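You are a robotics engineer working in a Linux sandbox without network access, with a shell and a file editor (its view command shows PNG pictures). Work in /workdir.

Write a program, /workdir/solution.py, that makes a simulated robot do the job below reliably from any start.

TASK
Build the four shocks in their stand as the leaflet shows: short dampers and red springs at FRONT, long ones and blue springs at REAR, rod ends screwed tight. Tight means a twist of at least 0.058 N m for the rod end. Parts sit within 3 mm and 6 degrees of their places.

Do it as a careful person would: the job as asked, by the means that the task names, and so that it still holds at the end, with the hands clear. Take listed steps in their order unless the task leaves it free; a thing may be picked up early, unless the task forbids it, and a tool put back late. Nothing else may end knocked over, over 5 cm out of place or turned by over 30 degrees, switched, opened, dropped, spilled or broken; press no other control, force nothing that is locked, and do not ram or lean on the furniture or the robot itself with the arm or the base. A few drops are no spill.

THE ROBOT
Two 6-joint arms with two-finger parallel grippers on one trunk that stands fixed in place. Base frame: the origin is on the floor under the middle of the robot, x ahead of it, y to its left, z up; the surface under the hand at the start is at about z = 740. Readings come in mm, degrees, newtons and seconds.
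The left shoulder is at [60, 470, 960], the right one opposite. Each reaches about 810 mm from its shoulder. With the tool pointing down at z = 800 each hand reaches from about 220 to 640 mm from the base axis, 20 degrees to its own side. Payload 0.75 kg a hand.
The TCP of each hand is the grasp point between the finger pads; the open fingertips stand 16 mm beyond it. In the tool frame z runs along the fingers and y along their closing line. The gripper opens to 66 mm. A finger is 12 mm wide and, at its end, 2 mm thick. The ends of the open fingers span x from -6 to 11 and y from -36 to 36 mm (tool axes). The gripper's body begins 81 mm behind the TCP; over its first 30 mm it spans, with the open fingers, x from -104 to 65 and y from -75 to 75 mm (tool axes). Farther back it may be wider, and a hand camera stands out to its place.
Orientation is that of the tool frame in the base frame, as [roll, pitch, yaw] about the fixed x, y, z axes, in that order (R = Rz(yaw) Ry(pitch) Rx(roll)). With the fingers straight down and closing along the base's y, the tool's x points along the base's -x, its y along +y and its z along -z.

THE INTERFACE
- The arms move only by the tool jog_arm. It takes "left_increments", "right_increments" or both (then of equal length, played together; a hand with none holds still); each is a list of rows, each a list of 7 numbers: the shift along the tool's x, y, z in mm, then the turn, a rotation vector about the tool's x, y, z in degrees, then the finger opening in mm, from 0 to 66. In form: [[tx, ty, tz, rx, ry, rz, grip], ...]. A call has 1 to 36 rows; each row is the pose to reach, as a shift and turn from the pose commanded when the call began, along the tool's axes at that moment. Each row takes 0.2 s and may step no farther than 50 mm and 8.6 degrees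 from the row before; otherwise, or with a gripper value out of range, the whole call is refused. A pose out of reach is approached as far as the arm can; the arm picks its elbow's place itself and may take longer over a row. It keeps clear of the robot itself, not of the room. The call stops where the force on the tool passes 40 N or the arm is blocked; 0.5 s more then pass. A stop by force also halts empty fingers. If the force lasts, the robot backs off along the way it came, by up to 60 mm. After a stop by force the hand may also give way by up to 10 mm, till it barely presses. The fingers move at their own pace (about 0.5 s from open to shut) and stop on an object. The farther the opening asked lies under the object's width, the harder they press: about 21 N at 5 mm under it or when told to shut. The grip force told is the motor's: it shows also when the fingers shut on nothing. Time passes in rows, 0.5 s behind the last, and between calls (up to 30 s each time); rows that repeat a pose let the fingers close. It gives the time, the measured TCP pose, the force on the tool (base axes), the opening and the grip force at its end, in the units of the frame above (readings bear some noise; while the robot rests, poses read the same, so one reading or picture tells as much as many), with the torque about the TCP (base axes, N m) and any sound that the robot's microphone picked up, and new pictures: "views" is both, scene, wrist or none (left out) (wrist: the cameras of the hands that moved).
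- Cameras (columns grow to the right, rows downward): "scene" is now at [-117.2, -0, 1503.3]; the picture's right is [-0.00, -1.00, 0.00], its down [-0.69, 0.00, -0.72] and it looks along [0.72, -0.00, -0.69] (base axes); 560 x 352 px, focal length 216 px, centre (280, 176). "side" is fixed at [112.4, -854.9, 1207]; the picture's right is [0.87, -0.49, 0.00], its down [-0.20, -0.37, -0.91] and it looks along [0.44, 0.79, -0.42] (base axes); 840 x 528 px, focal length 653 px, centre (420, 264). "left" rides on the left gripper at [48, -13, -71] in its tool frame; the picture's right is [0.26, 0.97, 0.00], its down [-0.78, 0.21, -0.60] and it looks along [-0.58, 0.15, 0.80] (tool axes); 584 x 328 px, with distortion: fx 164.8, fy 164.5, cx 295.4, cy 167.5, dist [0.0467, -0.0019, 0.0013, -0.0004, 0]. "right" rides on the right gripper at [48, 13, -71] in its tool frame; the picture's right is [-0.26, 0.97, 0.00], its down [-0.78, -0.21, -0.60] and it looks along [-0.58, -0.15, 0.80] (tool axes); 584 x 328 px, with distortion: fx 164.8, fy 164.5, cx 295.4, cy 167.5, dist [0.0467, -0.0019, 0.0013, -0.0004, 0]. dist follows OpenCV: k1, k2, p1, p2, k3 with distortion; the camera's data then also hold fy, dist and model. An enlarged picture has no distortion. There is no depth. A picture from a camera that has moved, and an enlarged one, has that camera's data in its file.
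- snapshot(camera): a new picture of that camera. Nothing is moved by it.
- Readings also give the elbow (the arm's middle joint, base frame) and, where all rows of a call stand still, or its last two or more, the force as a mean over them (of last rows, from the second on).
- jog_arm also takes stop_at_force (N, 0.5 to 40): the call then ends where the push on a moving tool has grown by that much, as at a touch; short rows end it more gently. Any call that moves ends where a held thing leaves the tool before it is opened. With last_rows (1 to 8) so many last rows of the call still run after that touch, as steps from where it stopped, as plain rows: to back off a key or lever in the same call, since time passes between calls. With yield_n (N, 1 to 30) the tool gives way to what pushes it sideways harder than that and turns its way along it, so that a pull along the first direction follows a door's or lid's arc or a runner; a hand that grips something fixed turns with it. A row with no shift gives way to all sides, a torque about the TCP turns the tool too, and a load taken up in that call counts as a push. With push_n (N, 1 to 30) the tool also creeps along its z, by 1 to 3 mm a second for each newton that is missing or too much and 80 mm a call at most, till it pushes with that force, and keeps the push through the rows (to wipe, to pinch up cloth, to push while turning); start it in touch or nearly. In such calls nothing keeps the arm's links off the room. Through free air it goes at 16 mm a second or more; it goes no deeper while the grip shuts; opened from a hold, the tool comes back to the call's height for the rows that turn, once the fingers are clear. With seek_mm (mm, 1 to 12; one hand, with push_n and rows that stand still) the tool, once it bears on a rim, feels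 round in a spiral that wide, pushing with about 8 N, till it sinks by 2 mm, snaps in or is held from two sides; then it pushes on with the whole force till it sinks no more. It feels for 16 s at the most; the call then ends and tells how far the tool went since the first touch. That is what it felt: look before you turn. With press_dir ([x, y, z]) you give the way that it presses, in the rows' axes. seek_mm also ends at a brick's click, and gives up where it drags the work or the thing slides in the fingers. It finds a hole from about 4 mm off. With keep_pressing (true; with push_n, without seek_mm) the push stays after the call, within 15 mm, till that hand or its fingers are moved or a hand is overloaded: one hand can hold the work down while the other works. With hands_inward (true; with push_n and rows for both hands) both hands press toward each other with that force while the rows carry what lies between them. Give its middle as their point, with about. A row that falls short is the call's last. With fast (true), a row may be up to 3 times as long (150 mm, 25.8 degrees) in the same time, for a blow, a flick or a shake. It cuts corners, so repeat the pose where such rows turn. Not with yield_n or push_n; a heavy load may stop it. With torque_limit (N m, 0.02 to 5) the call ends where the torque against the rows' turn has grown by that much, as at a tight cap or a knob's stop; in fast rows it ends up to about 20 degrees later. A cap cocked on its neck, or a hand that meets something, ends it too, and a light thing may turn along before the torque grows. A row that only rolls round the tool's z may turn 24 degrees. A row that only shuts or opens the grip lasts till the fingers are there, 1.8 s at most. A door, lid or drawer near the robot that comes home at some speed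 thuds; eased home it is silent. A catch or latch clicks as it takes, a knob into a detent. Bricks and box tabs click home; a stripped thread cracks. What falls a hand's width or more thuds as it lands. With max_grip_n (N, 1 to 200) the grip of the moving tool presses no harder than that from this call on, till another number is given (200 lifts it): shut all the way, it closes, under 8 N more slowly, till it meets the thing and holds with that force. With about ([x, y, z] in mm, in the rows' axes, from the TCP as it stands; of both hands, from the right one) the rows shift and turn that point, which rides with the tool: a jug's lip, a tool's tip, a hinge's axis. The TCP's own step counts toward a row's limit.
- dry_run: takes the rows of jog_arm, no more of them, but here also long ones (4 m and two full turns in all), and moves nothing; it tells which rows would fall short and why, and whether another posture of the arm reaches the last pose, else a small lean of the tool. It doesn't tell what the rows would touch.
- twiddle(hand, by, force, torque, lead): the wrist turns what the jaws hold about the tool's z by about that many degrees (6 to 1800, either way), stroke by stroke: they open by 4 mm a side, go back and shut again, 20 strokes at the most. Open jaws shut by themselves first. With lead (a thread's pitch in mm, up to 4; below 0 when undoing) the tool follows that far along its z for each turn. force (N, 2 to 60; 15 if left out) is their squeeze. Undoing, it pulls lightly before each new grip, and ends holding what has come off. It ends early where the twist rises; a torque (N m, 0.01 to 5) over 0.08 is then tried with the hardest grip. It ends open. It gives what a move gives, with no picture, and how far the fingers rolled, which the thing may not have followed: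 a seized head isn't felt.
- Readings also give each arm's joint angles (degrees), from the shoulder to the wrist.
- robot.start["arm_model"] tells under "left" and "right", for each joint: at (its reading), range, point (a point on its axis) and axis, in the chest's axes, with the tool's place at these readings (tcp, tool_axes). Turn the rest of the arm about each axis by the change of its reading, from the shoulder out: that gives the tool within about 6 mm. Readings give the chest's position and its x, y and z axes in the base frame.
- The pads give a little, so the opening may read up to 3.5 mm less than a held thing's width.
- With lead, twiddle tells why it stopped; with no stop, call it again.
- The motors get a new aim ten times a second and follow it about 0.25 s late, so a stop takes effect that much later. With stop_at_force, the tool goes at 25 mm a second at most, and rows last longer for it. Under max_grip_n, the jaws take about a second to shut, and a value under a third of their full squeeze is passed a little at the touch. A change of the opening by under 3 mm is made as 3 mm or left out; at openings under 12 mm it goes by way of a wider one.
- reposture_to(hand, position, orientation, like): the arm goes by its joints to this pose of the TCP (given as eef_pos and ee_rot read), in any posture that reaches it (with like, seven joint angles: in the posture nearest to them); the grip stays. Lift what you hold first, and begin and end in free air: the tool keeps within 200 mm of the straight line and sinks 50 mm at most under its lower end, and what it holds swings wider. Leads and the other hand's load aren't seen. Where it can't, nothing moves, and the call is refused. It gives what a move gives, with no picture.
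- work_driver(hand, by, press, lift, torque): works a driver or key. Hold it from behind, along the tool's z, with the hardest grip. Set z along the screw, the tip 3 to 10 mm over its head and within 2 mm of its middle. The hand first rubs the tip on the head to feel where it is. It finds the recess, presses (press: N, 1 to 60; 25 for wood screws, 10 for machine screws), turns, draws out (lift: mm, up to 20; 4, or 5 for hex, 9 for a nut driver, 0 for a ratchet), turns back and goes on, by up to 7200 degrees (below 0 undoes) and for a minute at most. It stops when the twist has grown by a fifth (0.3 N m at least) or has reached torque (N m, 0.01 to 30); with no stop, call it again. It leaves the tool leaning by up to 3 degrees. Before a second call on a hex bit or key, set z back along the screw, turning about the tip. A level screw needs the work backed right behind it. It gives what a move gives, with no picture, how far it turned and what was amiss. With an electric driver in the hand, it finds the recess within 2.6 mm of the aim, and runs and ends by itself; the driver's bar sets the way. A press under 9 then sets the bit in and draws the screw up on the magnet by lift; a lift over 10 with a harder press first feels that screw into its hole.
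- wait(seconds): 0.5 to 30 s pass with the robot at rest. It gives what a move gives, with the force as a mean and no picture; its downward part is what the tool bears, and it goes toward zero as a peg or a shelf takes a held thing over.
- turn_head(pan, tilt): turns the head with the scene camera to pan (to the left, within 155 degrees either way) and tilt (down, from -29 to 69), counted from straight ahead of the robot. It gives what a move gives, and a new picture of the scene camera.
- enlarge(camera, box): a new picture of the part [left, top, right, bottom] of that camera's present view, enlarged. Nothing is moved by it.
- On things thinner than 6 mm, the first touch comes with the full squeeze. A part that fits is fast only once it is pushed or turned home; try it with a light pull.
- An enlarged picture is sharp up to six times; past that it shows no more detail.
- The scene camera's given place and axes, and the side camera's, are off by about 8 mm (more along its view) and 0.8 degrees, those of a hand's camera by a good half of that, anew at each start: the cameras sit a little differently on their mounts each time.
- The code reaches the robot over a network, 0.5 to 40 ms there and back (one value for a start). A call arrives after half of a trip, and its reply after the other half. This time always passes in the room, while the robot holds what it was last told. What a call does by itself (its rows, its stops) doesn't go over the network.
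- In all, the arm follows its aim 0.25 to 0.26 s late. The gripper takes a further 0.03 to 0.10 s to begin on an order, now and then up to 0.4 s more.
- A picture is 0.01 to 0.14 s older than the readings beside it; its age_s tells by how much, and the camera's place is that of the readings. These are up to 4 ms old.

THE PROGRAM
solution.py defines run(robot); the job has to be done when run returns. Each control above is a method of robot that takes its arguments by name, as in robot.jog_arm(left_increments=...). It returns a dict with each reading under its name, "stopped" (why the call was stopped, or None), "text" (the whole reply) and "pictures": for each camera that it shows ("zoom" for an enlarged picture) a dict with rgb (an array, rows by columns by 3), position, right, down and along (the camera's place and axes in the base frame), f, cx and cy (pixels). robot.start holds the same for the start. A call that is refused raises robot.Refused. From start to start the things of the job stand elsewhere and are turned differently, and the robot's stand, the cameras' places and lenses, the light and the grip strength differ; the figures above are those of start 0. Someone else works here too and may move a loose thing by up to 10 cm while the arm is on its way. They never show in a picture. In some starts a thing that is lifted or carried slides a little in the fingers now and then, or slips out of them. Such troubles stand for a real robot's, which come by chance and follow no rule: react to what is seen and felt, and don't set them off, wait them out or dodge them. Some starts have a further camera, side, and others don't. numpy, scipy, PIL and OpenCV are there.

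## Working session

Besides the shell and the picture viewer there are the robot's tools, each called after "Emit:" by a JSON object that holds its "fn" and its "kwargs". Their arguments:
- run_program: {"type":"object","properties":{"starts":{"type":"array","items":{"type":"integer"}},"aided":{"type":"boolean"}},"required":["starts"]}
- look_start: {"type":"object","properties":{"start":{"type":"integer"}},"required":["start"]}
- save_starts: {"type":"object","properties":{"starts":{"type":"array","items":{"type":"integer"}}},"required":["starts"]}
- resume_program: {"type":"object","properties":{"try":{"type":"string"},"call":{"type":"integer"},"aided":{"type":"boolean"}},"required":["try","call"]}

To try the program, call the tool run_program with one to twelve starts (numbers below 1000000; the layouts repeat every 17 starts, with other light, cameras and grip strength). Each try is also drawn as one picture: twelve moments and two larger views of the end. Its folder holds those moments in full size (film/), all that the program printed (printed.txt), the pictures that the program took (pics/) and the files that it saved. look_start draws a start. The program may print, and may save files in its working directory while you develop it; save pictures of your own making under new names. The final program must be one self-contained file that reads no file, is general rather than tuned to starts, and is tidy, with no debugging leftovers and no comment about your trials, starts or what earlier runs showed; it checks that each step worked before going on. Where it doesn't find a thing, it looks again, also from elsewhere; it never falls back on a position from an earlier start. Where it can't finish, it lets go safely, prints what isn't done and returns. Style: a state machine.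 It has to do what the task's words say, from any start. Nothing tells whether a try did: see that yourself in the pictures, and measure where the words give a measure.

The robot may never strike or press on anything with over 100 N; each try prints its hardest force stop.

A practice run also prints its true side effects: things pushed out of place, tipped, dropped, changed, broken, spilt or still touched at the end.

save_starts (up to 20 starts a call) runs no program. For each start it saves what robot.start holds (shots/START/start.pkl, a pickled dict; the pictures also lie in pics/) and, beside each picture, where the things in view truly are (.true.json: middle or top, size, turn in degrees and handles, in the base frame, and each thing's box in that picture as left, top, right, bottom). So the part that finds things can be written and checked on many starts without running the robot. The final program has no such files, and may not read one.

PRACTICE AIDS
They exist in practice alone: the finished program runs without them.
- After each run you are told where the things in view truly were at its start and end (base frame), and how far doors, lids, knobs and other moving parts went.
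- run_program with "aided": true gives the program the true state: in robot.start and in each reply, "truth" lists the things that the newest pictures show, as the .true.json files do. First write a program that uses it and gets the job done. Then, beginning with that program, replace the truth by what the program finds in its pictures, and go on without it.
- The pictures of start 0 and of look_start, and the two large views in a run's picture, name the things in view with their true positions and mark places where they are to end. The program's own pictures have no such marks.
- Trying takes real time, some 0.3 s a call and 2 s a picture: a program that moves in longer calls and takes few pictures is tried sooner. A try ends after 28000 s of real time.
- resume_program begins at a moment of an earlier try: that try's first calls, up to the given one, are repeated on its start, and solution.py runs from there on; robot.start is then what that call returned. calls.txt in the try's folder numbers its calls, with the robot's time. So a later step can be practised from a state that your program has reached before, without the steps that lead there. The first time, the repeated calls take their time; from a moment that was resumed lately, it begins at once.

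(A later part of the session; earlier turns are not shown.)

```bash
cd /workdir; ls; wc -l src/*.py; cat exp/sum.sh; cat final.py
```

```text
__pycache__
build.sh
dev
exp
final.py
keep
mont.py
nt.sh
pics
runs
sh.py
shots
solution.py
src
start0
tq.sh
v
   100 src/a_geom.py
   254 src/b_view.py
   483 src/c_arm.py
   253 src/d_parts.py
   152 src/d_sight.py
   217 src/e_bench.py
   339 src/f_plan.py
   583 src/g_job.py
  2381 total
for d in runs/$1_*; do echo $d; grep -E '^(REST|screwed|cupoff|TROUBLE|STOP|SOUND|CRASH|hooked|NEAR)' $d/notes.txt | awk '/^screwed/{printf "%s %s:", $2,$3; for(i=(NF-9>4?NF-9:4);i<=NF;i++) printf " %s",$i; printf " "; next} /^cupoff/{print "cup",$2,$3; next} /^REST/{printf "[%s g%s %s r%s] ",$2,$4,$6,$7; next} {print}' | cut -c1-200; done
"""Builds the tidy solution.py from src/ by leaving out the development hooks."""
import ast, glob, re, builtins
text = ''.join(open(f).read().strip('\n') + '\n\n\n' for f in sorted(glob.glob('/workdir/src/*.py'))).rstrip('\n') + '\n'
hook = re.compile(r'^\s*(for [^:]*(\[1:\])?: )?(note|keep|trace|twisted|stroked|near|shot|checkpoint)\(')
text = ''.join(line for line in text.splitlines(True) if not hook.match(line))
for a, b in [('            error = arm.settle(eye - R @ PAD, R, 1.8, 3)', '            arm.settle(eye - R @ PAD, R, 1.8, 3)'),
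             ('            gap = arm.gap\n            now, height', '            now, height'),
             ('for stroke in range(48)', 'for _ in range(48)'),
             ('middle, before = part.at(part.middle), part.R', 'before = part.R'),
             ('depth = arm.lower(point, goal.at(waist), R, 1.0)', 'arm.lower(point, goal.at(waist), R, 1.0)')]:
    assert text.count(a) == 1, a
    text = text.replace(a, b)
text = open('/workdir/dev/head.txt').read() + text
tree = ast.parse(text)
for f in ast.walk(tree):
    if isinstance(f, ast.FunctionDef):
        names = [n for n in ast.walk(f) if isinstance(n, ast.Name)]
        unused = {n.id for n in names if isinstance(n.ctx, ast.Store)} | {a.arg for a in f.args.args}
        unused -= {n.id for n in names if isinstance(n.ctx, ast.Load)} | {'_', 'self'}
        if unused: print('unused in', f.name, unused)
names = [n for n in ast.walk(tree) if isinstance(n, ast.Name)]
defined = {n.id for n in names if isinstance(n.ctx, ast.Store)} | set(dir(builtins))
for n in ast.walk(tree):
    if isinstance(n, (ast.FunctionDef, ast.ClassDef, ast.ExceptHandler)): defined.add(n.name)
    if isinstance(n, ast.arg): defined.add(n.arg)
    if isinstance(n, ast.alias): defined.add(n.asname or n.name)
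print('undefined', {n.id for n in names} - defined)
used = {n.id for n in names if isinstance(n.ctx, ast.Load)} | {n.attr for n in ast.walk(tree) if isinstance(n, ast.Attribute) and isinstance(n.ctx, ast.Load)}
print('never used', sorted(n for n in (defined - set(dir(builtins)) | {n.attr for n in ast.walk(tree) if isinstance(n, ast.Attribute)}) if n and n not in used))
print('lines', text.count('\n'), 'longest', max(map(len, text.split('\n'))), 'over 130:', sum(len(l) > 130 for l in text.split('\n')), 'over 120:', sum(len(l) > 120 for l in text.split('\n')))
open('/workdir/solution.py', 'w').write(text)
```

```bash
cd /workdir; cat src/b_view.py; cat runs/089_start165/notes.txt | head -40; ls runs/089_start165/pics | head -30
```

```text
# ---------------------------------------------------------------- pictures

def sample(image, uv):
    """Bilinear values of image at the pixel positions uv, zero outside it; a mask of bytes reads from 0 to 1."""
    flat = uv.reshape(-1, 2).astype(np.float32)
    count = len(flat)
    flat = np.vstack([flat, np.zeros((512 - count % 512, 2), np.float32)]).reshape(-1, 512, 2)
    values = cv2.remap(image, flat, None, cv2.INTER_LINEAR, borderMode=cv2.BORDER_CONSTANT)
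    values = values / np.float32(255 if image.dtype == np.uint8 and image.ndim == 2 else 1)
    return values.reshape((-1,) + image.shape[2:])[:count].reshape(uv.shape[:-1] + image.shape[2:])


def ramp(x, zero, one):
    return np.clip((x - zero) / (one - zero), 0, 1)


def as_bytes(mask):
    return (255 * mask + 0.5).astype(np.uint8)


class View:
    """A picture with its lens and the camera's pose (p, R)."""

    def __init__(self, picture, mat=None):
        self.rgb = picture["rgb"].astype(np.float32)
        self.size = np.array(self.rgb.shape[1::-1])
        self.focal = np.array([picture["f"], picture.get("fy", picture["f"])], float)
        self.centre = np.array([picture["cx"], picture["cy"]], float) - 0.5
        self.dist = picture.get("dist")
        axes = np.array([picture["right"], picture["down"], picture["along"]], float).T
        self.R = Rotation.from_matrix(axes).as_matrix()
        self.p = np.array(picture["position"], float)
        self.mat = mat_colour(self.rgb) if mat is None else mat
        self.blocked = np.zeros(self.rgb.shape[:2], np.uint8)
        self.maps = {}
        self.demand = 0.62    # the share of an outline that has to be in view for a full match

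    def distort(self, xy):
        if self.dist is None:
            return xy
        k1, k2, p1, p2, k3 = self.dist
        x, y = xy[..., 0], xy[..., 1]
        r2 = np.minimum(x * x + y * y, 9.0)
        k = 1 + r2 * (k1 + r2 * (k2 + r2 * k3))
        return np.stack([x * k + 2 * p1 * x * y + p2 * (r2 + 2 * x * x),
                         y * k + p1 * (r2 + 2 * y * y) + 2 * p2 * x * y], -1)

    def pixels(self, local):
        return self.distort(local[..., :2] / np.maximum(local[..., 2:], 1e-3)) * self.focal + self.centre

    def project(self, points):
        return self.pixels((np.asarray(points, float) - self.p) @ self.R)

    def local_rays(self, uv):
        seen = (np.asarray(uv, float) - self.centre) / self.focal
        xy = seen
        for _ in range(0 if self.dist is None else 12):
            xy = xy + 0.75 * (seen - self.distort(xy))
        return np.concatenate([xy, np.ones_like(xy[..., :1])], -1)

    def rays(self, uv):
        return unit(self.local_rays(uv) @ self.R.T)

    def inside(self, uv, margin=0.0):
        return ((uv >= margin) & (uv <= self.size - 1 - margin)).all(-1)

    def scale(self, point):
        """Pixels to the millimetre at that point."""
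        return self.focal[0] / max((point - self.p) @ self.R[:, 2], 20.0)

    def lit_like(self, other):
        """Gives this picture the exposure of another one from the same place."""
        uv = np.stack(np.meshgrid(*(np.arange(4, n - 4, 7) for n in self.size)), -1)
        there = other.project(other.p + self.rays(uv))
        both = other.inside(there)
        self.rgb *= (sample(other.rgb, there)[both].mean(0) + 1) / (sample(self.rgb, uv)[both].mean(0) + 1)
        return self

    def block(self, points, margin):
        """Marks the outline of these points, and so many pixels round it, as hidden."""
        hull = cv2.convexHull(np.clip(self.project(points), -5000, 5000).astype(np.int32))
        cv2.fillConvexPoly(self.blocked, hull, 255)
        cv2.polylines(self.blocked, [hull], True, 255, int(2 * margin) + 1)

    def masked(self, outlines, margin=0.7):
        """A copy with these sets of points, and so many mm round them, hidden."""
        view = copy.copy(self)
        view.blocked = self.blocked.copy()
        for points in outlines:
            view.block(points, margin * view.scale(points.mean(0)))
        return view

    def shaded(self):
        """A copy in which only deeper darkness counts as black, for things that lie in a shadow."""
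        view = copy.copy(self)
        view.mat, view.maps = 0.6 * self.mat, {}
        return view

    def smooth(self):
        if "smooth" not in self.maps:
            self.maps["smooth"] = cv2.GaussianBlur(self.rgb, (0, 0), 0.8)
        return self.maps["smooth"]

    def colour(self, name):
        """A mask of how well each pixel has the named colour."""
        if name not in self.maps:
            strips = [colours(strip.astype(np.float32), self.mat) for strip in np.array_split(self.smooth(), self.size[1] // 100)]
            self.maps.update({key: np.concatenate([strip[key] for strip in strips]) for key in strips[0]})
        return self.maps[name]


def colours(rgb, mat):
    """Masks of the colours that the things have, judged against the mat's colour."""
    light = np.maximum(np.maximum(rgb[..., 0], rgb[..., 1]), rgb[..., 2]) / np.float32(mat[1])
    red, blue = cv2.split(chroma(rgb) - chroma(mat).astype(np.float32))
    lit, tint = ramp(light, 0.2, 0.35), np.abs(red - blue)
    pale = np.maximum(ramp(red + blue, 0.11, 0.22), ramp(light, 1.22, 1.35))
    return dict(black=as_bytes(ramp(light, 0.56, 0.36) * np.maximum(1 - lit, ramp(tint, 0.7, 0.4))),
                white=as_bytes(ramp(light, 0.7, 0.95) * pale * ramp(tint, 0.45, 0.3)),
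                red=as_bytes(lit * ramp(red, 0.4, 0.7) * ramp(blue + 0.25 * red, -0.05, 0.1)),
                blue=as_bytes(lit * ramp(blue, 0.3, 0.55) * ramp(blue - red, 0.3, 0.6)),
                wood=as_bytes(lit * ramp(red, 0.18, 0.28) * ramp(blue, -0.06, -0.16)),
                mat=as_bytes(lit * ramp(np.hypot(red, blue), 0.17, 0.1) * (1 - pale)))


def chroma(rgb):
    """Red and blue against green, on a log scale that leaves out the brightness."""
    logs = np.log(np.maximum(rgb, 0) + 6)
    return logs[..., ::2] - logs[..., 1:2]


def mat_colour(picture):
    """The mat's colour in this picture: the middle of the greenest large share of its pixels."""
    rgb = cv2.blur(picture, (5, 5))[::4, ::4].reshape(-1, 3)
    tint = chroma(rgb)
    green = (rgb[:, 1] > 55) & (tint[:, 0] < 0.02) & (tint[:, 1] < -0.02) & (tint.min(1) > -0.7)
    if green.sum() < 30:
        return np.array([115.0, 150.0, 120.0])
    rgb, tint = rgb[green], tint[green]
    greenest = tint.sum(1) < np.percentile(tint.sum(1), 15) + 0.1
    return np.median(rgb[greenest], axis=0)


class GridLocator:
    """Finds a camera's pose over the mat from the mat's grid lines."""

    def __init__(self, view):
        self.view = view
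        mat = view.mat
        smooth = cv2.GaussianBlur(view.rgb, (0, 0), 1.0)
        green = (norm(chroma(smooth) - chroma(mat)) < 0.13) & (smooth[..., 1] > 0.45 * mat[1])
        green = cv2.morphologyEx(green.astype(np.uint8), cv2.MORPH_CLOSE, np.ones((3, 3)))
        self.mat = cv2.erode(green, np.ones((5, 5)), borderValue=0).astype(np.float32)
        light = view.rgb.mean(2)
        around = cv2.medianBlur(np.clip(np.round(light), 0, 255).astype(np.uint8), 11).astype(np.float32)
        self.lines = np.clip(np.log((light + 4) / (around + 4)), -0.08, 0.15) * self.mat

    def locate(self, doubt):
        """Refines the view's pose, which is good to doubt degrees; returns its standard errors or None."""
        view = self.view
        p, R = view.p, view.R
        for span in ([0.0, 3.0] if doubt <= 1 else [doubt]):
            for view.p, view.R in (self.guesses(span) if span else [(p, R)]):
                errors = self.refine()
                view.p = np.r_[p[:2] + wrap(view.p[:2] - p[:2], GRID), view.p[2]]
                if errors is not None and norm(rotvec(view.R @ R.T)) < 1.5 + 1.5 * span:
                    return errors
            view.p, view.R = p, R
        return None

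    def line_rays(self):
        """Rays through the clearest line pixels."""
        smooth = cv2.GaussianBlur(self.lines, (0, 0), 1.0)
        dy, dx = np.gradient(smooth)
        xx, xy, yy = (cv2.GaussianBlur(a, (0, 0), 3.5) for a in (dx * dx, dx * dy, dy * dy))
        strength = np.maximum(smooth, 0) * np.hypot(xx - yy, 2 * xy) / (xx + yy + 1e-12)
        rows, columns = np.nonzero(cv2.erode(self.mat, np.ones((7, 7))))
        rays = self.view.rays(np.c_[columns, rows])
        steep = np.flatnonzero(rays[:, 2] < -0.5)
        best = steep[np.argsort(-strength[rows, columns][steep])[:min(len(steep) // 15, 2000)]]
        return rays[best[::len(best) // 500 + 1]]

    def guesses(self, span):
        """Poses under which the line pixels fall on a lattice, the best first."""
        view, rays = self.view, self.line_rays()
        if len(rays) < 100:
            return []
        tilts, yaws = (1.2 * np.arange(-n, n + 1) for n in (int(span / 1.6 + 1), int(span / 1.1 + 1)))
        turns = rot(np.stack(np.meshgrid(tilts, tilts, yaws), -1).reshape(-1, 3))
        seen = (turns @ rays.T).astype(np.float32)
        flat = seen[:, :2] / -seen[:, 2:]
        found = []
        for height in view.p[2] + np.arange(-4 - 1.6 * span, 6 + 1.6 * span, 4.0):
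            phase = flat * np.float32(height * 2 * np.pi / GRID)
            waves = np.cos(phase).sum(2) + 1j * np.sin(phase).sum(2)
            score = np.sqrt(np.abs(waves)).sum(1)
            k = score.argmax()
            xy = view.p[:2] + wrap(-np.angle(waves[k]) / (2 * np.pi) * GRID - view.p[:2], GRID)
            found.append((score[k], np.r_[xy, height], turns[k] @ view.R))
        return [item[1:] for item in sorted(found, key=lambda item: -item[0])[:3]]

    def pieces(self):
        """Half-cell pieces of grid line in view, each as a row of points."""
        view = self.view
        line, along = (a.ravel() for a in np.meshgrid(np.arange(-20, 21), np.arange(-20, 21, 0.5)))
        along = along[:, None] + np.linspace(0.04, 0.46, 12)
        line = line[:, None] + 0 * along
        xy = np.concatenate([np.stack([line, along], -1), np.stack([along, line], -1)])
        points = np.concatenate([(xy + np.round(view.p[:2] / GRID)) * GRID, 0 * xy[..., :1]], -1)
        local = (points[:, 6] - view.p) @ view.R
        distance = norm(local)
        near = distance < min(2.8 * view.focal[0], 4 * view.p[2])
        return points[near & (local[:, 2] > 0.3 * distance) & view.inside(view.pixels(local))]

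    def refine(self):
        view = self.view
        pieces = self.pieces()
        if len(pieces) < 20:
            return None
        for reach in (4.0, 2.5, 2.0):
            uv = view.project(pieces)
            along = uv[:, -1] - uv[:, 0]
            across = unit(along[:, ::-1] * [-1, 1])
            offsets = np.arange(-reach - 1.5, reach + 1.51, 0.5)
            band = uv[:, :, None] + across[:, None, None] * offsets[:, None]
            clear = sample(self.mat, band).mean((1, 2)) > 0.8
            profile = ndimage.gaussian_filter1d(sample(self.lines, band).mean(1), 1.0, axis=1)
            peak = profile[:, 3:-3].argmax(1) + 3
            before, top, after = (profile[np.arange(len(peak)), peak + k] for k in (-1, 0, 1))
            shift = offsets[peak] + 0.25 * (before - after) / np.minimum(before - 2 * top + after, -1e-6)
            good = clear & (top > 0.008) & (top >= before) & (top >= after)
            if good.sum() < 20:
                return None
            points, across = pieces[good].mean(1), across[good]
            seen = (view.project(points) * across).sum(1) + shift[good]
            quality = np.minimum(top[good] / 0.03, 1) ** 2 * np.minimum(norm(along[good]) / 12, 1)

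            def misfit(change):
                local = (points - view.p - change[:3]) @ (rot(change[3:]) @ view.R)
                return seen - (view.pixels(local) * across).sum(1)

            for step in range(1, 7):
                error = misfit(np.zeros(6))
                slope = np.array([error - misfit(0.01 * e) for e in np.eye(6)]).T / 0.01
                weight = quality / (1 + (error / max(0.35, reach * 0.6 ** step)) ** 2) ** 2
                spread = np.linalg.inv(slope.T @ (slope * weight[:, None]) + 1e-4 * np.eye(6))
                change = spread @ (slope.T @ (weight * error))
                view.p, view.R = view.p + change[:3], rot(change[3:]) @ view.R
        fitting = (np.abs(error) < 0.6).sum()
        if fitting < 20 or fitting < 0.65 * clear.sum():
            return None
        return 0.2 * np.sqrt(np.diag(spread))


calibrated 9 (-0.9,-0.3,0.1,3.1,2.8,-1.1) (10.0,-3.1,0.3)
calibrated 0 (0.0,0.0,0.0,0.0,0.0,0.0) (10.0,-3.1,0.3)
TROUBLE calibrate the mat's grid does not show to the left camera
calibrated 19 (-0.9,-0.4,0.1,3.1,2.8,-1.1) (10.2,-3.0,0.3)
calibrated 0 (0.0,0.0,0.0,0.0,0.0,0.0) (10.2,-3.0,0.3)
TROUBLE calibrate the mat's grid does not show to the left camera
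calibrated 29 (-0.9,-0.4,0.1,3.1,2.8,-1.1) (10.3,-3.0,0.3)
calibrated 0 (0.0,0.0,0.0,0.0,0.0,0.0) (10.3,-3.0,0.3)
TROUBLE calibrate the mat's grid does not show to the left camera
calibrated 39 (-0.9,-0.4,0.1,3.1,2.8,-1.1) (10.3,-3.0,0.2)
calibrated 0 (0.0,0.0,0.0,0.0,0.0,0.0) (10.3,-3.0,0.2)
TROUBLE calibrate the mat's grid does not show to the left camera
calibrated 49 (-0.9,-0.4,0.1,3.1,2.8,-1.1) (10.3,-2.9,0.3)
calibrated 0 (0.0,0.0,0.0,0.0,0.0,0.0) (10.3,-2.9,0.3)
TROUBLE calibrate the mat's grid does not show to the left camera
calibrated 58 (-0.9,-0.4,0.1,3.1,2.8,-1.1) (10.4,-2.9,0.3)
calibrated 0 (0.0,0.0,0.0,0.0,0.0,0.0) (10.4,-2.9,0.3)
TROUBLE calibrate the mat's grid does not show to the left camera
calibrated 68 (-0.9,-0.4,0.1,3.1,2.9,-1.1) (10.3,-2.9,0.2)
calibrated 0 (0.0,0.0,0.0,0.0,0.0,0.0) (10.3,-2.9,0.2)
TROUBLE calibrate the mat's grid does not show to the left camera
calibrated 78 (-0.9,-0.4,0.1,3.1,2.9,-1.1) (10.3,-2.9,0.2)
calibrated 0 (0.0,0.0,0.0,0.0,0.0,0.0) (10.3,-2.9,0.2)
TROUBLE calibrate the mat's grid does not show to the left camera
calibrated 88 (-0.9,-0.4,0.1,3.1,2.9,-1.1) (10.3,-2.9,0.2)
calibrated 0 (0.0,0.0,0.0,0.0,0.0,0.0) (10.3,-2.9,0.2)
TROUBLE calibrate the mat's grid does not show to the left camera
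calibrated 98 (-0.9,-0.4,0.1,3.1,2.9,-1.1) (10.3,-2.9,0.2)
calibrated 0 (0.0,0.0,0.0,0.0,0.0,0.0) (10.3,-2.9,0.2)
TROUBLE calibrate the mat's grid does not show to the left camera
calibrated 108 (-0.9,-0.4,0.1,3.1,2.9,-1.1) (10.3,-3.0,0.2)
calibrated 0 (0.0,0.0,0.0,0.0,0.0,0.0) (10.3,-3.0,0.2)
TROUBLE calibrate the mat's grid does not show to the left camera
calibrated 118 (-0.9,-0.4,0.1,3.1,2.9,-1.1) (10.3,-3.0,0.3)
calibrated 0 (0.0,0.0,0.0,0.0,0.0,0.0) (10.3,-3.0,0.3)
TROUBLE calibrate the mat's grid does not show to the left camera
calibrated 128 (-0.9,-0.4,0.1,3.1,2.9,-1.1) (10.3,-2.9,0.3)
calibrated 0 (0.0,0.0,0.0,0.0,0.0,0.0) (10.3,-2.9,0.3)
TROUBLE calibrate the mat's grid does not show to the left camera
calibrated 138 (-0.9,-0.4,0.1,3.1,2.9,-1.1) (10.3,-2.9,0.3)
000_left.json
000_left.png
000_right.json
000_right.png
000_scene.json
000_scene.png
000_side.json
000_side.png
005_right.json
005_right.png
007_right.json
007_right.png
011_right.json
011_right.png
014_right.json
014_right.png
016_right.json
016_right.png
020_right.json
020_right.png
023_right.json
023_right.png
025_right.json
025_right.png
028_right.json
028_right.png
030_right.json
030_right.png
034_left.json
034_left.png
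```

```bash
cd /workdir; cat src/g_job.py
```

```text
# ---------------------------------------------------------------- the job

# Hand poses as x, distance to the hand's own side, z, azimuth and lean.
CALIBRATION_POSES = [(330, 330, 200, 20, 0), (330, 330, 185, -60, 0), (330, 330, 185, 100, 0), (300, 80, 185, 55, 0),
                     (400, 50, 185, 50, 35), (380, 150, 185, 85, 30), (400, 300, 185, -15, 30), (430, 420, 185, 10, 25),
                     (400, 420, 185, 10, -20), (520, 100, 185, 40, 20)]
LOOKOUTS = np.array([(190, 280, 430, 8, 26), (270, 170, 380, 5, 8), (400, 430, 370, 45, 25), (300, 250, 380, 0, -20),
                     (440, 150, 330, 15, 22)])
LOOKOUT_SHIFT = np.array([(20, 60, -20, -15, -13), (90, -10, -20, 10, 8), (60, 20, -20, 20, -5), (30, -50, -10, 10, 0),
                          (40, 60, -10, -10, 0)])
TIGHT = 0.058    # N m
SNUG, FIRM = 2.5 * TIGHT, 3.4 * TIGHT    # twists while turning, which include the rod end's rubbing on its cup
PITCH, THREAD_TRAVEL = 0.7, 4.29
BY_RIM = 10.5    # finger gap between those on a rod end's faces and on its rim
MOST_HOPS, MOST_TROUBLES = 90, 20


def station_pose(arm, station):
    x, y, z, facing, lean = station
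    return np.array([x, -arm.mirror * y, z], float), attitude(arm.mirror * facing, lean)


class Thread:
    """A rod end's way down its rod: the turn that is sure to be left (slack, in degrees) and the twist that it meets.

    The wrist's friction shows as twist too, so strokes well before the end give the readings' zero.
    """

    def __init__(self):
        self.slack, self.idle, self.twists = 360 * THREAD_TRAVEL / PITCH, [], []

    def feel(self, arm, turned):
        self.slack -= turned
        if self.slack > 130:
            self.idle.append((azimuth(arm.pose()[1]), arm.gap > BY_RIM, arm.twist()))
        else:
            self.twists.append(self.twist(arm, 3))

    def twist(self, arm, count):
        """The twist about the rod, from so many readings."""
        R, (azimuths, grips, readings) = arm.pose()[1], np.reshape(self.idle, (-1, 3)).T
        weights = np.exp(-(wrap(azimuths - azimuth(R)) / 12) ** 2) * np.where(grips == (arm.gap > BY_RIM), 1, 0.1)
        return (arm.twist(count) - weights @ readings / (weights.sum() + 0.5)) / cos(leaning(R))

    def tight(self, arm, least):
        """Whether the twist has risen to least, and is still well over TIGHT after a rest in which the rubbing dies away."""
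        count = 5 if self.slack > 0 else 3
        if len(self.twists) < count or np.median(self.twists[-count:]) < least:
            return False
        arm.robot.wait(seconds=8.0)
        lasting = self.twist(arm, 11)
        note("REST", "%.0f" % (2206 - self.slack), "g", arm.gap, "moving", np.median(self.twists[-count:]), "%.3f" % lasting)
        return lasting > 1.3 * TIGHT


class Job:
    """The state machine: each state is a method that returns the next state."""

    def __init__(self, robot):
        self.robot, self.bench = robot, Bench()
        self.arms = [Arm(robot, "right"), Arm(robot, "left")]
        self.sketches, self.failed = [], []
        self.hop, self.askew = None, [False] * len(SLOT_PLACES)
        self.hops = self.troubles = self.lost = self.searches = 0
        self.threads = [Thread() for _ in SLOT_PLACES]

    def run(self, state):
        while state:
            try:
                state = state()
            except (Trouble, self.robot.Refused, ValueError) as trouble:
                note("TROUBLE", state.__name__, trouble)
                print(f"Trouble in {state.__name__}: {trouble}.")
                self.troubles += 1
                state = self.recover if self.troubles < MOST_TROUBLES + 5 else self.give_up if state != self.give_up else None
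        self.report()

    # --- getting about

    def other(self, arm):
        return self.arms[arm is self.arms[0]]

    def ceiling(self):
        return 168.0 if self.bench.stand is None else self.bench.obstacles().ceiling()

    def planner(self):
        return Planner(self.arms, self.bench, self.failed, 2.0 * self.searches)

    def travel(self, arm, p, R, grip=None):
        """Goes up, over everything, and ends at this pose or straight over it."""
        ceiling = self.ceiling()
        arm.rise(ceiling)
        near(arm.berth(self.other(arm), arm.over(p, R, ceiling), R))
        arm.swing(arm.over(p, R, ceiling), R, ceiling, Obstacles([], self.bench.leaflet), grip)

    def go_to(self, arm, station, grip=None):
        p, R = station_pose(arm, station)
        if norm(arm.pose()[0] - p) > 20:
            self.travel(arm, p, R, grip)

    def park(self, arm):
        self.go_to(arm, LOOKOUTS[0], 0)

    def park_both(self):
        """Parks the arms, first the one whose way keeps farther from the other."""
        for arm in sorted(self.arms, key=lambda arm: -arm.berth(self.other(arm), *station_pose(arm, LOOKOUTS[0]))):
            self.park(arm)

    def watch(self, arm, point):
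        """Sends the other hand to where its camera sees the point from the side; returns the hands that see it."""
        watcher, obstacles = self.other(arm), self.bench.obstacles()
        distance, facing = (a.ravel() for a in np.meshgrid([150.0, 200.0, 260.0], SPINS))
        R = attitude(facing, 35)
        p = np.r_[point[:2], max(self.ceiling() + 18, 175)] - distance[:, None] * heading(facing)
        cost = posture_cost(watcher, p, R) + ((np.abs(wrap(facing - azimuth(arm.pose()[1]))) - 90) / 15) ** 2 + distance / 30
        busy = cKDTree(arm.body(arm.q))
        for k in np.flatnonzero(cost < NEVER):
            hand, camera = gripper_points(66) @ R[k].T + p[k], p[k] + R[k] @ watcher.camera_seat[0]
            ray = point + 8 * Z + np.arange(28, norm(camera - point), 6)[:, None] * unit(camera - point)
            room = busy.query(np.r_[hand, watcher.links(watcher.joints(p[k], R[k]))])[0].min()
            cost[k] += NEVER * (room < 70 or obstacles.clearance(hand) < 10)
            cost[k] += 20 * ramp(room, 110, 70) + 30 * ramp(obstacles.clearance(ray), 8, 0)
        for k in np.argsort(cost)[:min((cost < NEVER).sum(), 16)]:
            if watcher.berth(arm, p[k], R[k]) > 55:
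                note("watch", facing[k], distance[k], cost[k], cost[k] - cost.min())
                self.travel(watcher, p[k], R[k], 66)
                return [arm, watcher]
        return [arm]

    # --- measuring

    def close_up(self, arm, points, margin, *shown):
        """An enlarged view of these points, with the parts that may confuse it hidden."""
        view = arm.zoom(arm.look(), points, margin)
        p, R = self.other(arm).pose()
        outlines = [finger @ R.T + p for finger in finger_points(self.other(arm).gap)]
        outlines += [piece for part in self.bench.loose + self.bench.mounted() if part not in shown for piece in part.hull()]
        return view.masked([piece for piece in outlines if view.inside(view.project(piece)).any()])

    def sight(self, arm, part):
        """Measures a resting part from close by."""
        view = self.close_up(arm, part.ends(), 24, part)
        middle, before = part.at(part.middle), part.R
        twins = {seen: copy.copy(part) for seen in [view] + [view.shaded()] * (part.shape.colour == "black")}
        score, share, twin = max(((*self.bench.refine([seen], twin, 12.0), twin) for seen, twin in twins.items()),
                                 key=lambda find: find[0] + 2 * find[1])
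        same_looks = twin.R @ rot_z(np.arange(0, 360, 1 if part.round else 180))
        part.p, part.R = twin.p, max(same_looks, key=lambda R: np.sum(R * before))
        note("sight", score, share, part.at(part.middle) - middle, rotvec(part.R @ before.T))
        keep("sight", view, part.detail(), part.p, part.R)
        return score > 0.5 and share > 0.45

    def gauge(self, eyes, entry):
        """Measures how the part sits in the hand, against the stand or cup that it is to meet at entry."""
        arm, part, slot = self.hop.arm, self.hop.part, self.hop.slot
        shock = [] if slot is None else self.bench.shocks[slot]
        guide = [] if slot is None else {"damper": STAND, "rod end": [CUP_EDGES]}.get(part.kind, [])
        guide_p, guide_R = (shock[-1].p, shock[-1].R) if shock else self.bench.stand
        p, R = arm.pose()
        points = [entry, p + R @ part.seat[0], p + R @ PAD]
        if guide:
            points.append(guide_p + (np.sign(SLOT_PLACES[slot]) * 50 * guide_R[:, 1] if guide == STAND else 4 * Z))
        views = [self.close_up(eye, points, 14, *shock) for eye in eyes]
        p, R = arm.pose()
        part.p, part.R = p + R @ part.seat[0], R @ part.seat[1]
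        for view in views if guide else []:
            ray = unit(guide_p - view.p)
            across = unit(np.cross(Z, ray))
            frame = np.array([across, np.cross(ray, across), ray]).T
            doubt = [2, 2, 0.3, 0.01, 0.01, 0.01]
            seen, _, share = fit([view.masked(part.hull(), 2)], guide, guide_p, guide_R, doubt, frame=frame)
            view.p = view.p - (seen - guide_p) * (share > 0.3)
            note(" guide", share, (seen - guide_p) @ frame)
            keep("guide", view, guide[-1], guide_p, guide_R)
        if guide == STAND:
            views = [view.masked([piece @ guide_R.T + guide_p for piece in STAND[2].pieces], 0.3) for view in views]
        shape, pads = part.detail(held=True), p + R @ PAD
        cants = [-12, 0, 12] if part.kind == "rod end" else [0]
        turns = [rot(R @ [cant, pivoted, 0]) for pivoted in range(-24, 25, 6) for cant in cants]
        slides = [-14, 0, 14, 28] if part.kind == "damper" and arm.gap < 5 else [0]
        poses = [(pads + turn @ (part.at(slide) - pads), turn @ part.R) for turn in turns for slide in slides]
        shifts, doubt = spread(8, 1.0, (R[:, 0], R[:, 2])), [3, 3, 3, 5, 5, 0.1 if part.round else 8]
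        yaws = [-20, -7, 7, 20] if part.kind == "damper" else [0]
        found_p, found_R, _, share = locate(views, shape, poses, shifts, doubt, part.waist, yaws)
        note("gauge", _, share, found_p - part.p, rotvec(found_R @ part.R.T))
        for view in views: keep("held", view, shape, found_p, found_R)
        if share < 0.5:
            raise Trouble(f"the {part} does not show between the fingers")
        part.p, part.R, part.seat = found_p, found_R, (R.T @ (found_p - p), R.T @ found_R)

    def hooked(self):
        """Whether the held rod end has taken to its thread: lifted a little, it then brings the shock along."""
        arm, shock = self.hop.arm, self.bench.shocks[self.hop.slot]
        cup, (p, R) = shock[-1], arm.pose()
        arm.move(p + 9 * Z, R, step=3.0, free=False)
        view = self.close_up(arm, [cup.p, cup.at(cup.height + 9)], 16, *shock)
        shifts = np.concatenate([spread(3, 1.0) + z * Z for z in range(-1, 11)])
        seen, _, _, share = locate([view], cup.detail(), [(cup.p, cup.R)], shifts, [2, 2, 3, 3, 3, 0.1], cup.middle)
        note("hooked", share, seen - cup.p, arm.pose()[0] - p)
        keep("hooked", view, cup.detail(), seen, cup.R)
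        arm.move(p, R, step=3.0, free=False)
        return share > 0.4 and seen[2] > cup.p[2] + 2.5

    # --- states

    def calibrate(self):
        """Fits each arm's model to where its camera finds itself over the mat's grid."""
        for arm in self.arms:
            arm.anchor(arm.joints(np.array([300, -arm.mirror * 330, 280.0]), attitude(0, 0)))
        for arm in self.arms:
            arm.calibration[12:15] = self.arms[0].calibration[12:15]
            for station in CALIBRATION_POSES:
                self.travel(arm, *station_pose(arm, station))
                view = arm.look(9.0 if not arm.sightings else 4.5 if len(arm.sightings) < 3 else 3.0)
                if view.errors is not None:
                    arm.sightings.append((arm.q, view.p, view.R, view.errors))
                    self.sketches.append(view)
                    arm.calibrate()
            note("calibrated", len(arm.sightings), arm.calibration[:6], arm.calibration[12:15])
            if len(arm.sightings) < len(CALIBRATION_POSES) / 2:
                raise Trouble(f"the mat's grid does not show to the {arm.side} camera")
            self.park(arm)
        self.bench.deck = [Slab(np.mean([arm.calibration[12:15] for arm in self.arms], 0), 0, (190, 620), 96)]
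        return self.search

    def survey(self):
        """Checks that the parts are still where they were."""
        self.park_both()
        changed = self.bench.lacking() > self.lost or self.bench.gone([arm.look() for arm in self.arms])
        return self.search if changed else self.choose

    def search(self):
        """Looks from more and more places, other ones at each repeat, for the parts that are not accounted for."""
        bench, views = self.bench, []
        for lookout, least in zip(LOOKOUTS + self.searches * LOOKOUT_SHIFT, (0.8, 0.7, 0.55, 0.55, 0.48)):
            for arm in self.arms:
                self.go_to(arm, lookout, 0)
            views += [arm.panorama() for arm in self.arms]
            if bench.stand is None:
                bench.find_stand(views)
                if bench.stand is None:
                    continue
                bench.find_table(views + self.sketches)
                self.sketches = []
            bench.find_boards(views)
            note("gone", [str(part) for part in bench.gone(views)])
            bench.forget(bench.gone(views))
            bench.find_mounted(views)
            while bench.lacking() and bench.find_parts(views, least):
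                pass
            if not bench.lacking():
                break
        note("search", len(views), [(str(part), count) for part, count in bench.missing()])
        shot(self, views)
        self.lost = bench.lacking()
        self.park_both()
        return self.choose

    def choose(self):
        """Takes up the leaflet's steps in their order."""
        bench = self.bench
        checkpoint(self)
        self.hops += 1
        if all(bench.tight) or self.hops > MOST_HOPS or self.troubles > MOST_TROUBLES:
            return self.finish
        slack = [slot for slot, shock in enumerate(bench.shocks) if len(shock) == len(KINDS) and not bench.tight[slot]]
        if slack:
            self.hop = self.planner().turning(slack[0])
            note("HOP turn", self.hops, describe(self.hop))
            return self.inspect
        self.hop = bench.stand and self.planner().next_hop(KINDS[min(map(len, bench.shocks))])
        if self.hop:
            note("HOP", self.hops, describe(self.hop))
            self.searches = 0
            return self.pick
        self.searches += 1
        bench.forget_loose()
        return self.search if self.searches < 3 else self.finish

    def pick(self):
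        """Goes over the part, measures it and comes down to it."""
        hop, bench = self.hop, self.bench
        arm, part, waist, opening = hop.arm, hop.part, hop.waist(), hop.opening()
        (p, R), access, expected = hop.grasp_pose(), self.planner().access(hop), part.R
        hover = (np.concatenate(part.hull())[:, 2].max() - part.at(waist)[2] + 24) * Z
< truncated lines 288-299 >
        if norm(p - planned_p) > 8 or norm(rotvec(part.R @ expected.T)) > 14:
            self.failed.append((part.at(part.middle), planned_R))
            return self.choose
        if self.planner().access(hop) > access + 5:
            return self.choose
        if steeply:
            self.travel(arm, p, R)
            arm.look()
        arm.settle(p + 0.6 * hover, R, 2.0, 2)
        error = arm.settle(p, R, 0.9, 4)
        note("reach", error)
        if error > 3.5:
            bench.forget_loose()
            raise Trouble(f"something is in the way of the {part}")
        return self.push if isinstance(hop, Nudge) else self.grip

    def push(self):
        """Pushes the part out into the open; the search then finds how it has come to lie."""
        arm, way, (p, R) = self.hop.arm, self.hop.way(), self.hop.grasp_pose()
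        self.bench.loose.remove(self.hop.part)
        arm.move(p + (NUDGE + 4) * way, R, step=4.0, free=False)
        arm.move(p + (NUDGE - 2) * way + 3 * Z, R, free=False)
        arm.rise(self.ceiling())
        return self.survey

    def grip(self):
        """Shuts the fingers on the part and checks by their gap that they have it."""
        hop, bench = self.hop, self.bench
        arm, part, waist, (p, R) = hop.arm, hop.part, hop.waist(), hop.arm.pose()
        gap, by_faces = arm.squeeze(0), abs(hop.grasp[0, 1]) > 0.7
        gaps = [part.gaps]
        if part.kind == "rod end":
            gaps = [(5.5, 14.6), (21, 25.5)] if hop.pinch else [(5.5, BY_RIM) if by_faces else (BY_RIM, 14.6)]
        for _ in range(2):
            if part.kind == "rod end" and 13.1 < gap < 15.5:    # wedged across the corners of its rim
                note("wedged", gap)
                arm.squeeze(gap + 5)
                gap = arm.squeeze(0)
        note("grip", gap)
        bench.loose.remove(part)
        if not any(low < gap < high for low, high in gaps):
            arm.squeeze(hop.opening())
            raise Trouble(f"the fingers did not close on the {part}")
        arm.held, part.seat = part, ((part.at(waist) - p) @ R * [1, 0, 1] - waist * hop.grasp[2], hop.grasp.T)
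        return self.carry

    def carry(self):
        """Takes the part over its goal; a rod end is held lightly, as a hard grip on its round rim can shoot it out."""
        arm, part, goal = self.hop.arm, self.hop.part, self.hop.goal
        R, axis = goal.R @ self.hop.grasp, part.seat[1][:, 2]
        arm.limit_grip(LIGHT_GRIP if part.kind == "rod end" else FULL_GRIP)
        self.travel(arm, goal.p - R @ part.seat[0], R)
        arm.limit_grip(FULL_GRIP)
        note("carried", arm.gap)
        if arm.gap < EMPTY:
            raise Trouble(f"the {part} has left the fingers")
        if part.kind == "damper" and arm.gap < 5 and dot(PAD - part.seat[0], axis) < part.neck:    # it hangs by its rod now
            part.seat = PAD - (part.height - 5) * axis, part.seat[1]
            return self.carry
        return self.place if goal.upright() and not self.hop.pinch else self.lay_down

    def lay_down(self):
        """Lays the part on the mat; the search then finds how it has come to lie."""
        arm, part, goal = self.hop.arm, self.hop.part, self.hop.goal
        waist = self.hop.waist()
        R, point = goal.R @ self.hop.grasp, part.seat[0] + waist * part.seat[1][:, 2]
        depth = arm.lower(point, goal.at(waist), R, 1.0)
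        note("laid", depth)
        self.let_go(arm, self.hop.opening())
        return self.survey

    def place(self):
        """Lowers the part upright onto the mat, into its slot, or onto its shock."""
        arm, part, goal, slot = self.hop.arm, self.hop.part, self.hop.goal, self.hop.slot
        # Height over the goal at which the part meets what takes it, and the least and most that it has to go on from there.
        height, least, most = (0.0, -2.0, 1.5) if slot is None else {
            "damper": (TAB, 12.0, 15.7), "spring": (part.neck - 34, part.neck - 39, part.neck - 36),
            "cup": (20.0, 10.5, 12.0), "rod end": (6.2, 0.5, 4.5)}[part.kind]
        entry, eyes, lead = goal.p + height * Z, None, 0.0
        hover = (44 if part.kind == "spring" and slot is not None else 18) * Z
        R = goal.R @ self.hop.grasp
        for _ in range(6):
            arm.move(entry + hover - R @ part.seat[0], R)
            eyes = eyes or self.watch(arm, entry)
            for _ in range(2):
                self.gauge(eyes, entry)
                R = turn_between(part.R[:, 2], Z) @ arm.pose()[1]
                if part.kind == "damper":
                    R = rot_z(wrap(azimuth(goal.R) - azimuth(R @ part.seat[1]), 180)) @ R
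                else:
                    R = min(rot_z(np.array([0.0, -8, 8, -16, 16])) @ R,
                            key=lambda R: posture_cost(arm, entry + hover - R @ part.seat[0], R) >= NEVER)
                if norm(rotvec(R @ arm.pose()[1].T)) < 7:
                    break
                arm.move(entry + hover - R @ part.seat[0], R)
            if posture_cost(arm, goal.p - R @ part.seat[0], R) >= NEVER:
                raise Trouble(f"the {part} has slid too far in the fingers")
            depth = arm.lower(part.seat[0], entry, R, min(most, 21), lead)
            lead -= 0.6 * np.clip(dot(arm.spot(part.seat[0]) - entry, heading(arm.q[0])), -5, 3)
            if part.kind == "damper" and 0.8 < depth < least:
                depth = arm.coax(part.seat[0], entry, R, most)
            if most > 21 and depth > 19:
                arm.move(entry - most * Z - R @ part.seat[0], R, free=False)
                depth = (entry - arm.spot(part.seat[0]))[2]
            note("depth", depth, traced())
            for eye in eyes[1:]: keep("down", eye.zoom(eye.look(1.01), [entry, entry + 15 * Z], 15))
            if slot is not None and part.kind == "rod end":
                if least < depth < most or self.hooked():
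                    return self.start_thread
            elif depth > least:
                return self.release
        raise Trouble(f"the {part} does not go home")

    def let_go(self, arm, opening):
        """Opens as wide as there is room for, which frees a fingertip that has caught between coils, and lifts the hand."""
        arm.relax()
        (p, R), obstacles, openings = arm.pose(), self.bench.obstacles(arm.held), opening + np.array([0, 4, 8, 12])
        room = np.array([obstacles.room(p[None], R[None], gap, min(arm.held.floor(), STAND_TOP))[0] for gap in openings])
        arm.squeeze(openings[room >= min(room[0], 2.0)].max())
        note("open", arm.gap)
        arm.held = None
        arm.rise(self.ceiling())

    def release(self):
        """Opens the fingers and measures how the part has come to stand."""
        bench, (arm, part, _, goal, slot) = self.bench, self.hop[1:6]
        part.p, part.R = goal.p, goal.R
        bench.loose.append(part)
        self.let_go(arm, part.opening)
        shock = [] if slot is None else bench.shocks[slot]
        views = [self.close_up(eye, part.ends(), 16, part, *shock) for eye in self.arms if norm(eye.pose()[0] - part.p) < 350]
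        shifts = np.concatenate([spread(3, 1.0) + z * Z for z in range(-2, 12)])
        doubt = [2, 2, 3, 3, 3, 20 if part.kind == "rod end" else 0.1]
        p, R, score, share = locate(views, part.detail(), [(part.p, part.R)], shifts, doubt, part.middle)
        offset = p + part.middle * R[:, 2] - part.at(part.middle)
        note("check", score, share, offset, rotvec(R @ part.R.T))
        for view in views: keep("check", view, part.detail(), p, R)
        if score < 0.35 or share < 0.4:
            bench.loose.remove(part)
        elif slot is None:
            part.p = part.p + offset * [1, 1, 0]
        elif offset[2] > 2.0:
            part.p = part.p + offset
        elif slot in bench.wanting(part):
            bench.loose.remove(part)
            shock.append(part)
        return self.survey

    def start_thread(self):
        """Gives the rod end its first turn, in the grip that brought it."""
        arm, part, grasp, goal, slot = self.hop[1:6]
        arm.relax()
        self.park(self.other(arm))
        eye, pad = goal.at(part.waist + THREAD_TRAVEL), part.seat[0] + part.waist * part.seat[1][:, 2]
        R = arm.pose()[1]
        arm.glide(arm.cone(eye - 5 * Z, pad, R, wrap(azimuth(goal.R @ grasp) - azimuth(R)) - STROKE), dwell=1, free=False)
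        self.threads[slot] = Thread()
        self.threads[slot].slack -= wrap(azimuth(R) - azimuth(arm.pose()[1]))
        offset = arm.spot(pad) - eye
        note("first", offset, arm.gap)
        if offset[2] < -2.7 and not self.hooked():
            raise Trouble("the rod end has slipped off the rod")
        part.p, part.R = goal.p + THREAD_TRAVEL * Z, rot_z(azimuth(arm.pose()[1]))
        self.bench.shocks[slot].append(part)
        arm.squeeze(part.opening)
        arm.held = None
        return self.screw

    def screw(self):
        """Turns the rod end stroke by stroke, the hand swinging round the rod, till it is tight."""
        arm, part, grasp, goal, slot = self.hop[1:6]
        thread, last, lean = self.threads[slot], azimuth(goal.R @ grasp) - STROKE, leaning(goal.R @ grasp)
        now = last - 15 + (azimuth(part.R) - last + 15) % 90
        self.park(self.other(arm))
        for stroke in range(48):
            eye, start = part.at(part.waist), now + 92 if now < last + 6 else now + 2
            R = attitude(start, lean)
            if norm(arm.spot(PAD) - eye) > 15:
                self.travel(arm, eye - R @ PAD, R, part.opening)
                arm.move(eye + 20 * Z - R @ PAD, R)
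            else:
                arm.glide(arm.cone(eye, PAD, attitude(now, lean), start - now), dwell=2)
            error = arm.settle(eye - R @ PAD, R, 1.8, 3)
            gap = arm.squeeze(0)
            if gap < 4:
                raise Trouble("the rod end is not between the fingers")
            now, height = start - 2, max(part.p[2] - goal.p[2], 0.0)
            path = arm.cone(goal.at(part.waist + height - 4), PAD, R, last - start)
            for facing in arm.turn(path, 1 if thread.slack < 800 else 3, goal.p):
                thread.feel(arm, wrap(now - facing))
                now -= wrap(now - facing)
                slipping = thread.slack < 130 and BY_RIM < gap < arm.gap - 0.9
                self.bench.tight[slot] = thread.tight(arm, SNUG if slipping or gap < BY_RIM and now < last + 4 else FIRM)
                if self.bench.tight[slot] or slipping:
                    break
            stroked(arm, start, now, error, gap, self.bench.tight[slot])
            part.p = goal.at(height - PITCH * (start - 2 - now) / 360)
            arm.squeeze(part.opening)
            if self.bench.tight[slot] or slipping:
                break
        note("screwed", stroke, thread.slack, " ".join("%d" % round(100 * t) for t in thread.twists), strokes())
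        arm.relax()
        return self.inspect

    def inspect(self):
        """Measures the rod end on its rod: it has to be down on its cup, to have met the twist there, and to stand upright."""
        bench, (arm, part, grasp, goal, slot) = self.bench, self.hop[1:6]
        R = rot_z(-STROKE / 2) @ goal.R @ grasp
        self.travel(arm, goal.at(part.waist) - R @ PAD, R, 40)
        eyes, foot, spins = self.watch(arm, goal.p), bench.slot(slot), part.rests()[0][1]
        points = [goal.p - 12 * Z, goal.at(part.height + THREAD_TRAVEL)]
        offset = None
        for margin, reach in ((12, 2.0), (12, 2.0), (32, 5.0)):
            self.robot.wait(seconds=8.0 if offset is not None else 2.0)
            views = [self.close_up(eye, points, margin, *bench.shocks[slot]) for eye in eyes]
            shifts = np.concatenate([spread(reach, 0.3 * reach + 0.4) + z * Z for z in range(-1, 8)])
            tilts = rot(spread(12.1 * (reach > 2), 4.0))
            poses = [(foot + tilt @ (goal.p - foot), tilt @ spin) for tilt in tilts for spin in spins]
            p, R, score, share = locate(views, part.shape, poses, shifts, [2, 2, 3, 2, 2, 15], 12)
            offset = p + 12 * R[:, 2] - goal.at(12)
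            note("seated", score, share, offset, angle(R[:, 2], Z))
            for view in views: keep("seated", view, part.shape, p, R)
            if score > 0.75 and share > 0.6 and norm(offset[:2]) < 2:
                break
        if score < 0.45:
            bench.forget([part])
            return self.survey
        part.p, part.R = goal.p + offset, rot_z(azimuth(R))
        cup = bench.shocks[slot][-2]
        views = [view.masked(part.moved(p, R).hull()) for view in views]
        poses = [(p - cup.height * R[:, 2], R)]
        cup_p, cup_R, score, _ = locate(views, CUP_EDGES, poses, spread(7, 1.0), [2, 2, 1, 3, 3, 0.1], cup.middle)
        note("cupoff", score, norm((cup.moved(cup_p, cup_R).at(cup.height) - p)[:2]))
        self.askew[slot] = score > 0.6 and norm((cup.moved(cup_p, cup_R).at(cup.height) - p)[:2]) > 3
        bench.tight[slot] &= offset[2] < 1.1 and norm(offset) < 3
        self.threads[slot].slack = min(self.threads[slot].slack - STROKE, 360 * (offset[2] + 0.3) / PITCH)
        self.troubles += 2 * (not bench.tight[slot])
        return self.survey if bench.tight[slot] or self.troubles > MOST_TROUBLES else self.screw

    def recover(self):
        """Frees the hands after trouble: what they still hold goes back onto the mat."""
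        if self.hop:
            place = self.hop.goal if self.hop.arm.held else self.hop.part
            self.failed.append((place.at(place.middle), place.R @ self.hop.grasp))
        for arm in self.arms:
            if not arm.held or arm.gap < EMPTY:
                arm.held = None
                arm.squeeze(max(arm.grip, arm.gap + 12 * (arm.gap < 30)))
            arm.limit_grip(FULL_GRIP)
            arm.regain()
        for arm in self.arms:
            if arm.held:
                self.park(self.other(arm))
                self.hop = self.planner().put_away(arm)
                note("HOP away", describe(self.hop))
                return self.carry
        return self.survey if self.bench.deck else self.calibrate

    def give_up(self):
        """Lets down what the hands still hold where it is, and lifts them clear."""
        for arm in self.arms:
            if arm.held:
                arm.touch_down()
                arm.held = None
                arm.squeeze(arm.gap + 12)
            arm.rise(self.ceiling())
        return None

    def finish(self):
        self.park_both()
        return None

    def report(self):
        for index, shock in enumerate(self.bench.shocks):
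            lacking = KINDS[len(shock):] or ["tightening"] * (not self.bench.tight[index])
            if lacking:
                print(f"Not done: shock {index + 1} from the front lacks its {', '.join(lacking)}.")
            if self.askew[index]:
                print(f"Not done: the cup of shock {index + 1} from the front is jammed off its seat.")


def run(robot):
    job = Job(robot)
    job.run(job.calibrate)
```

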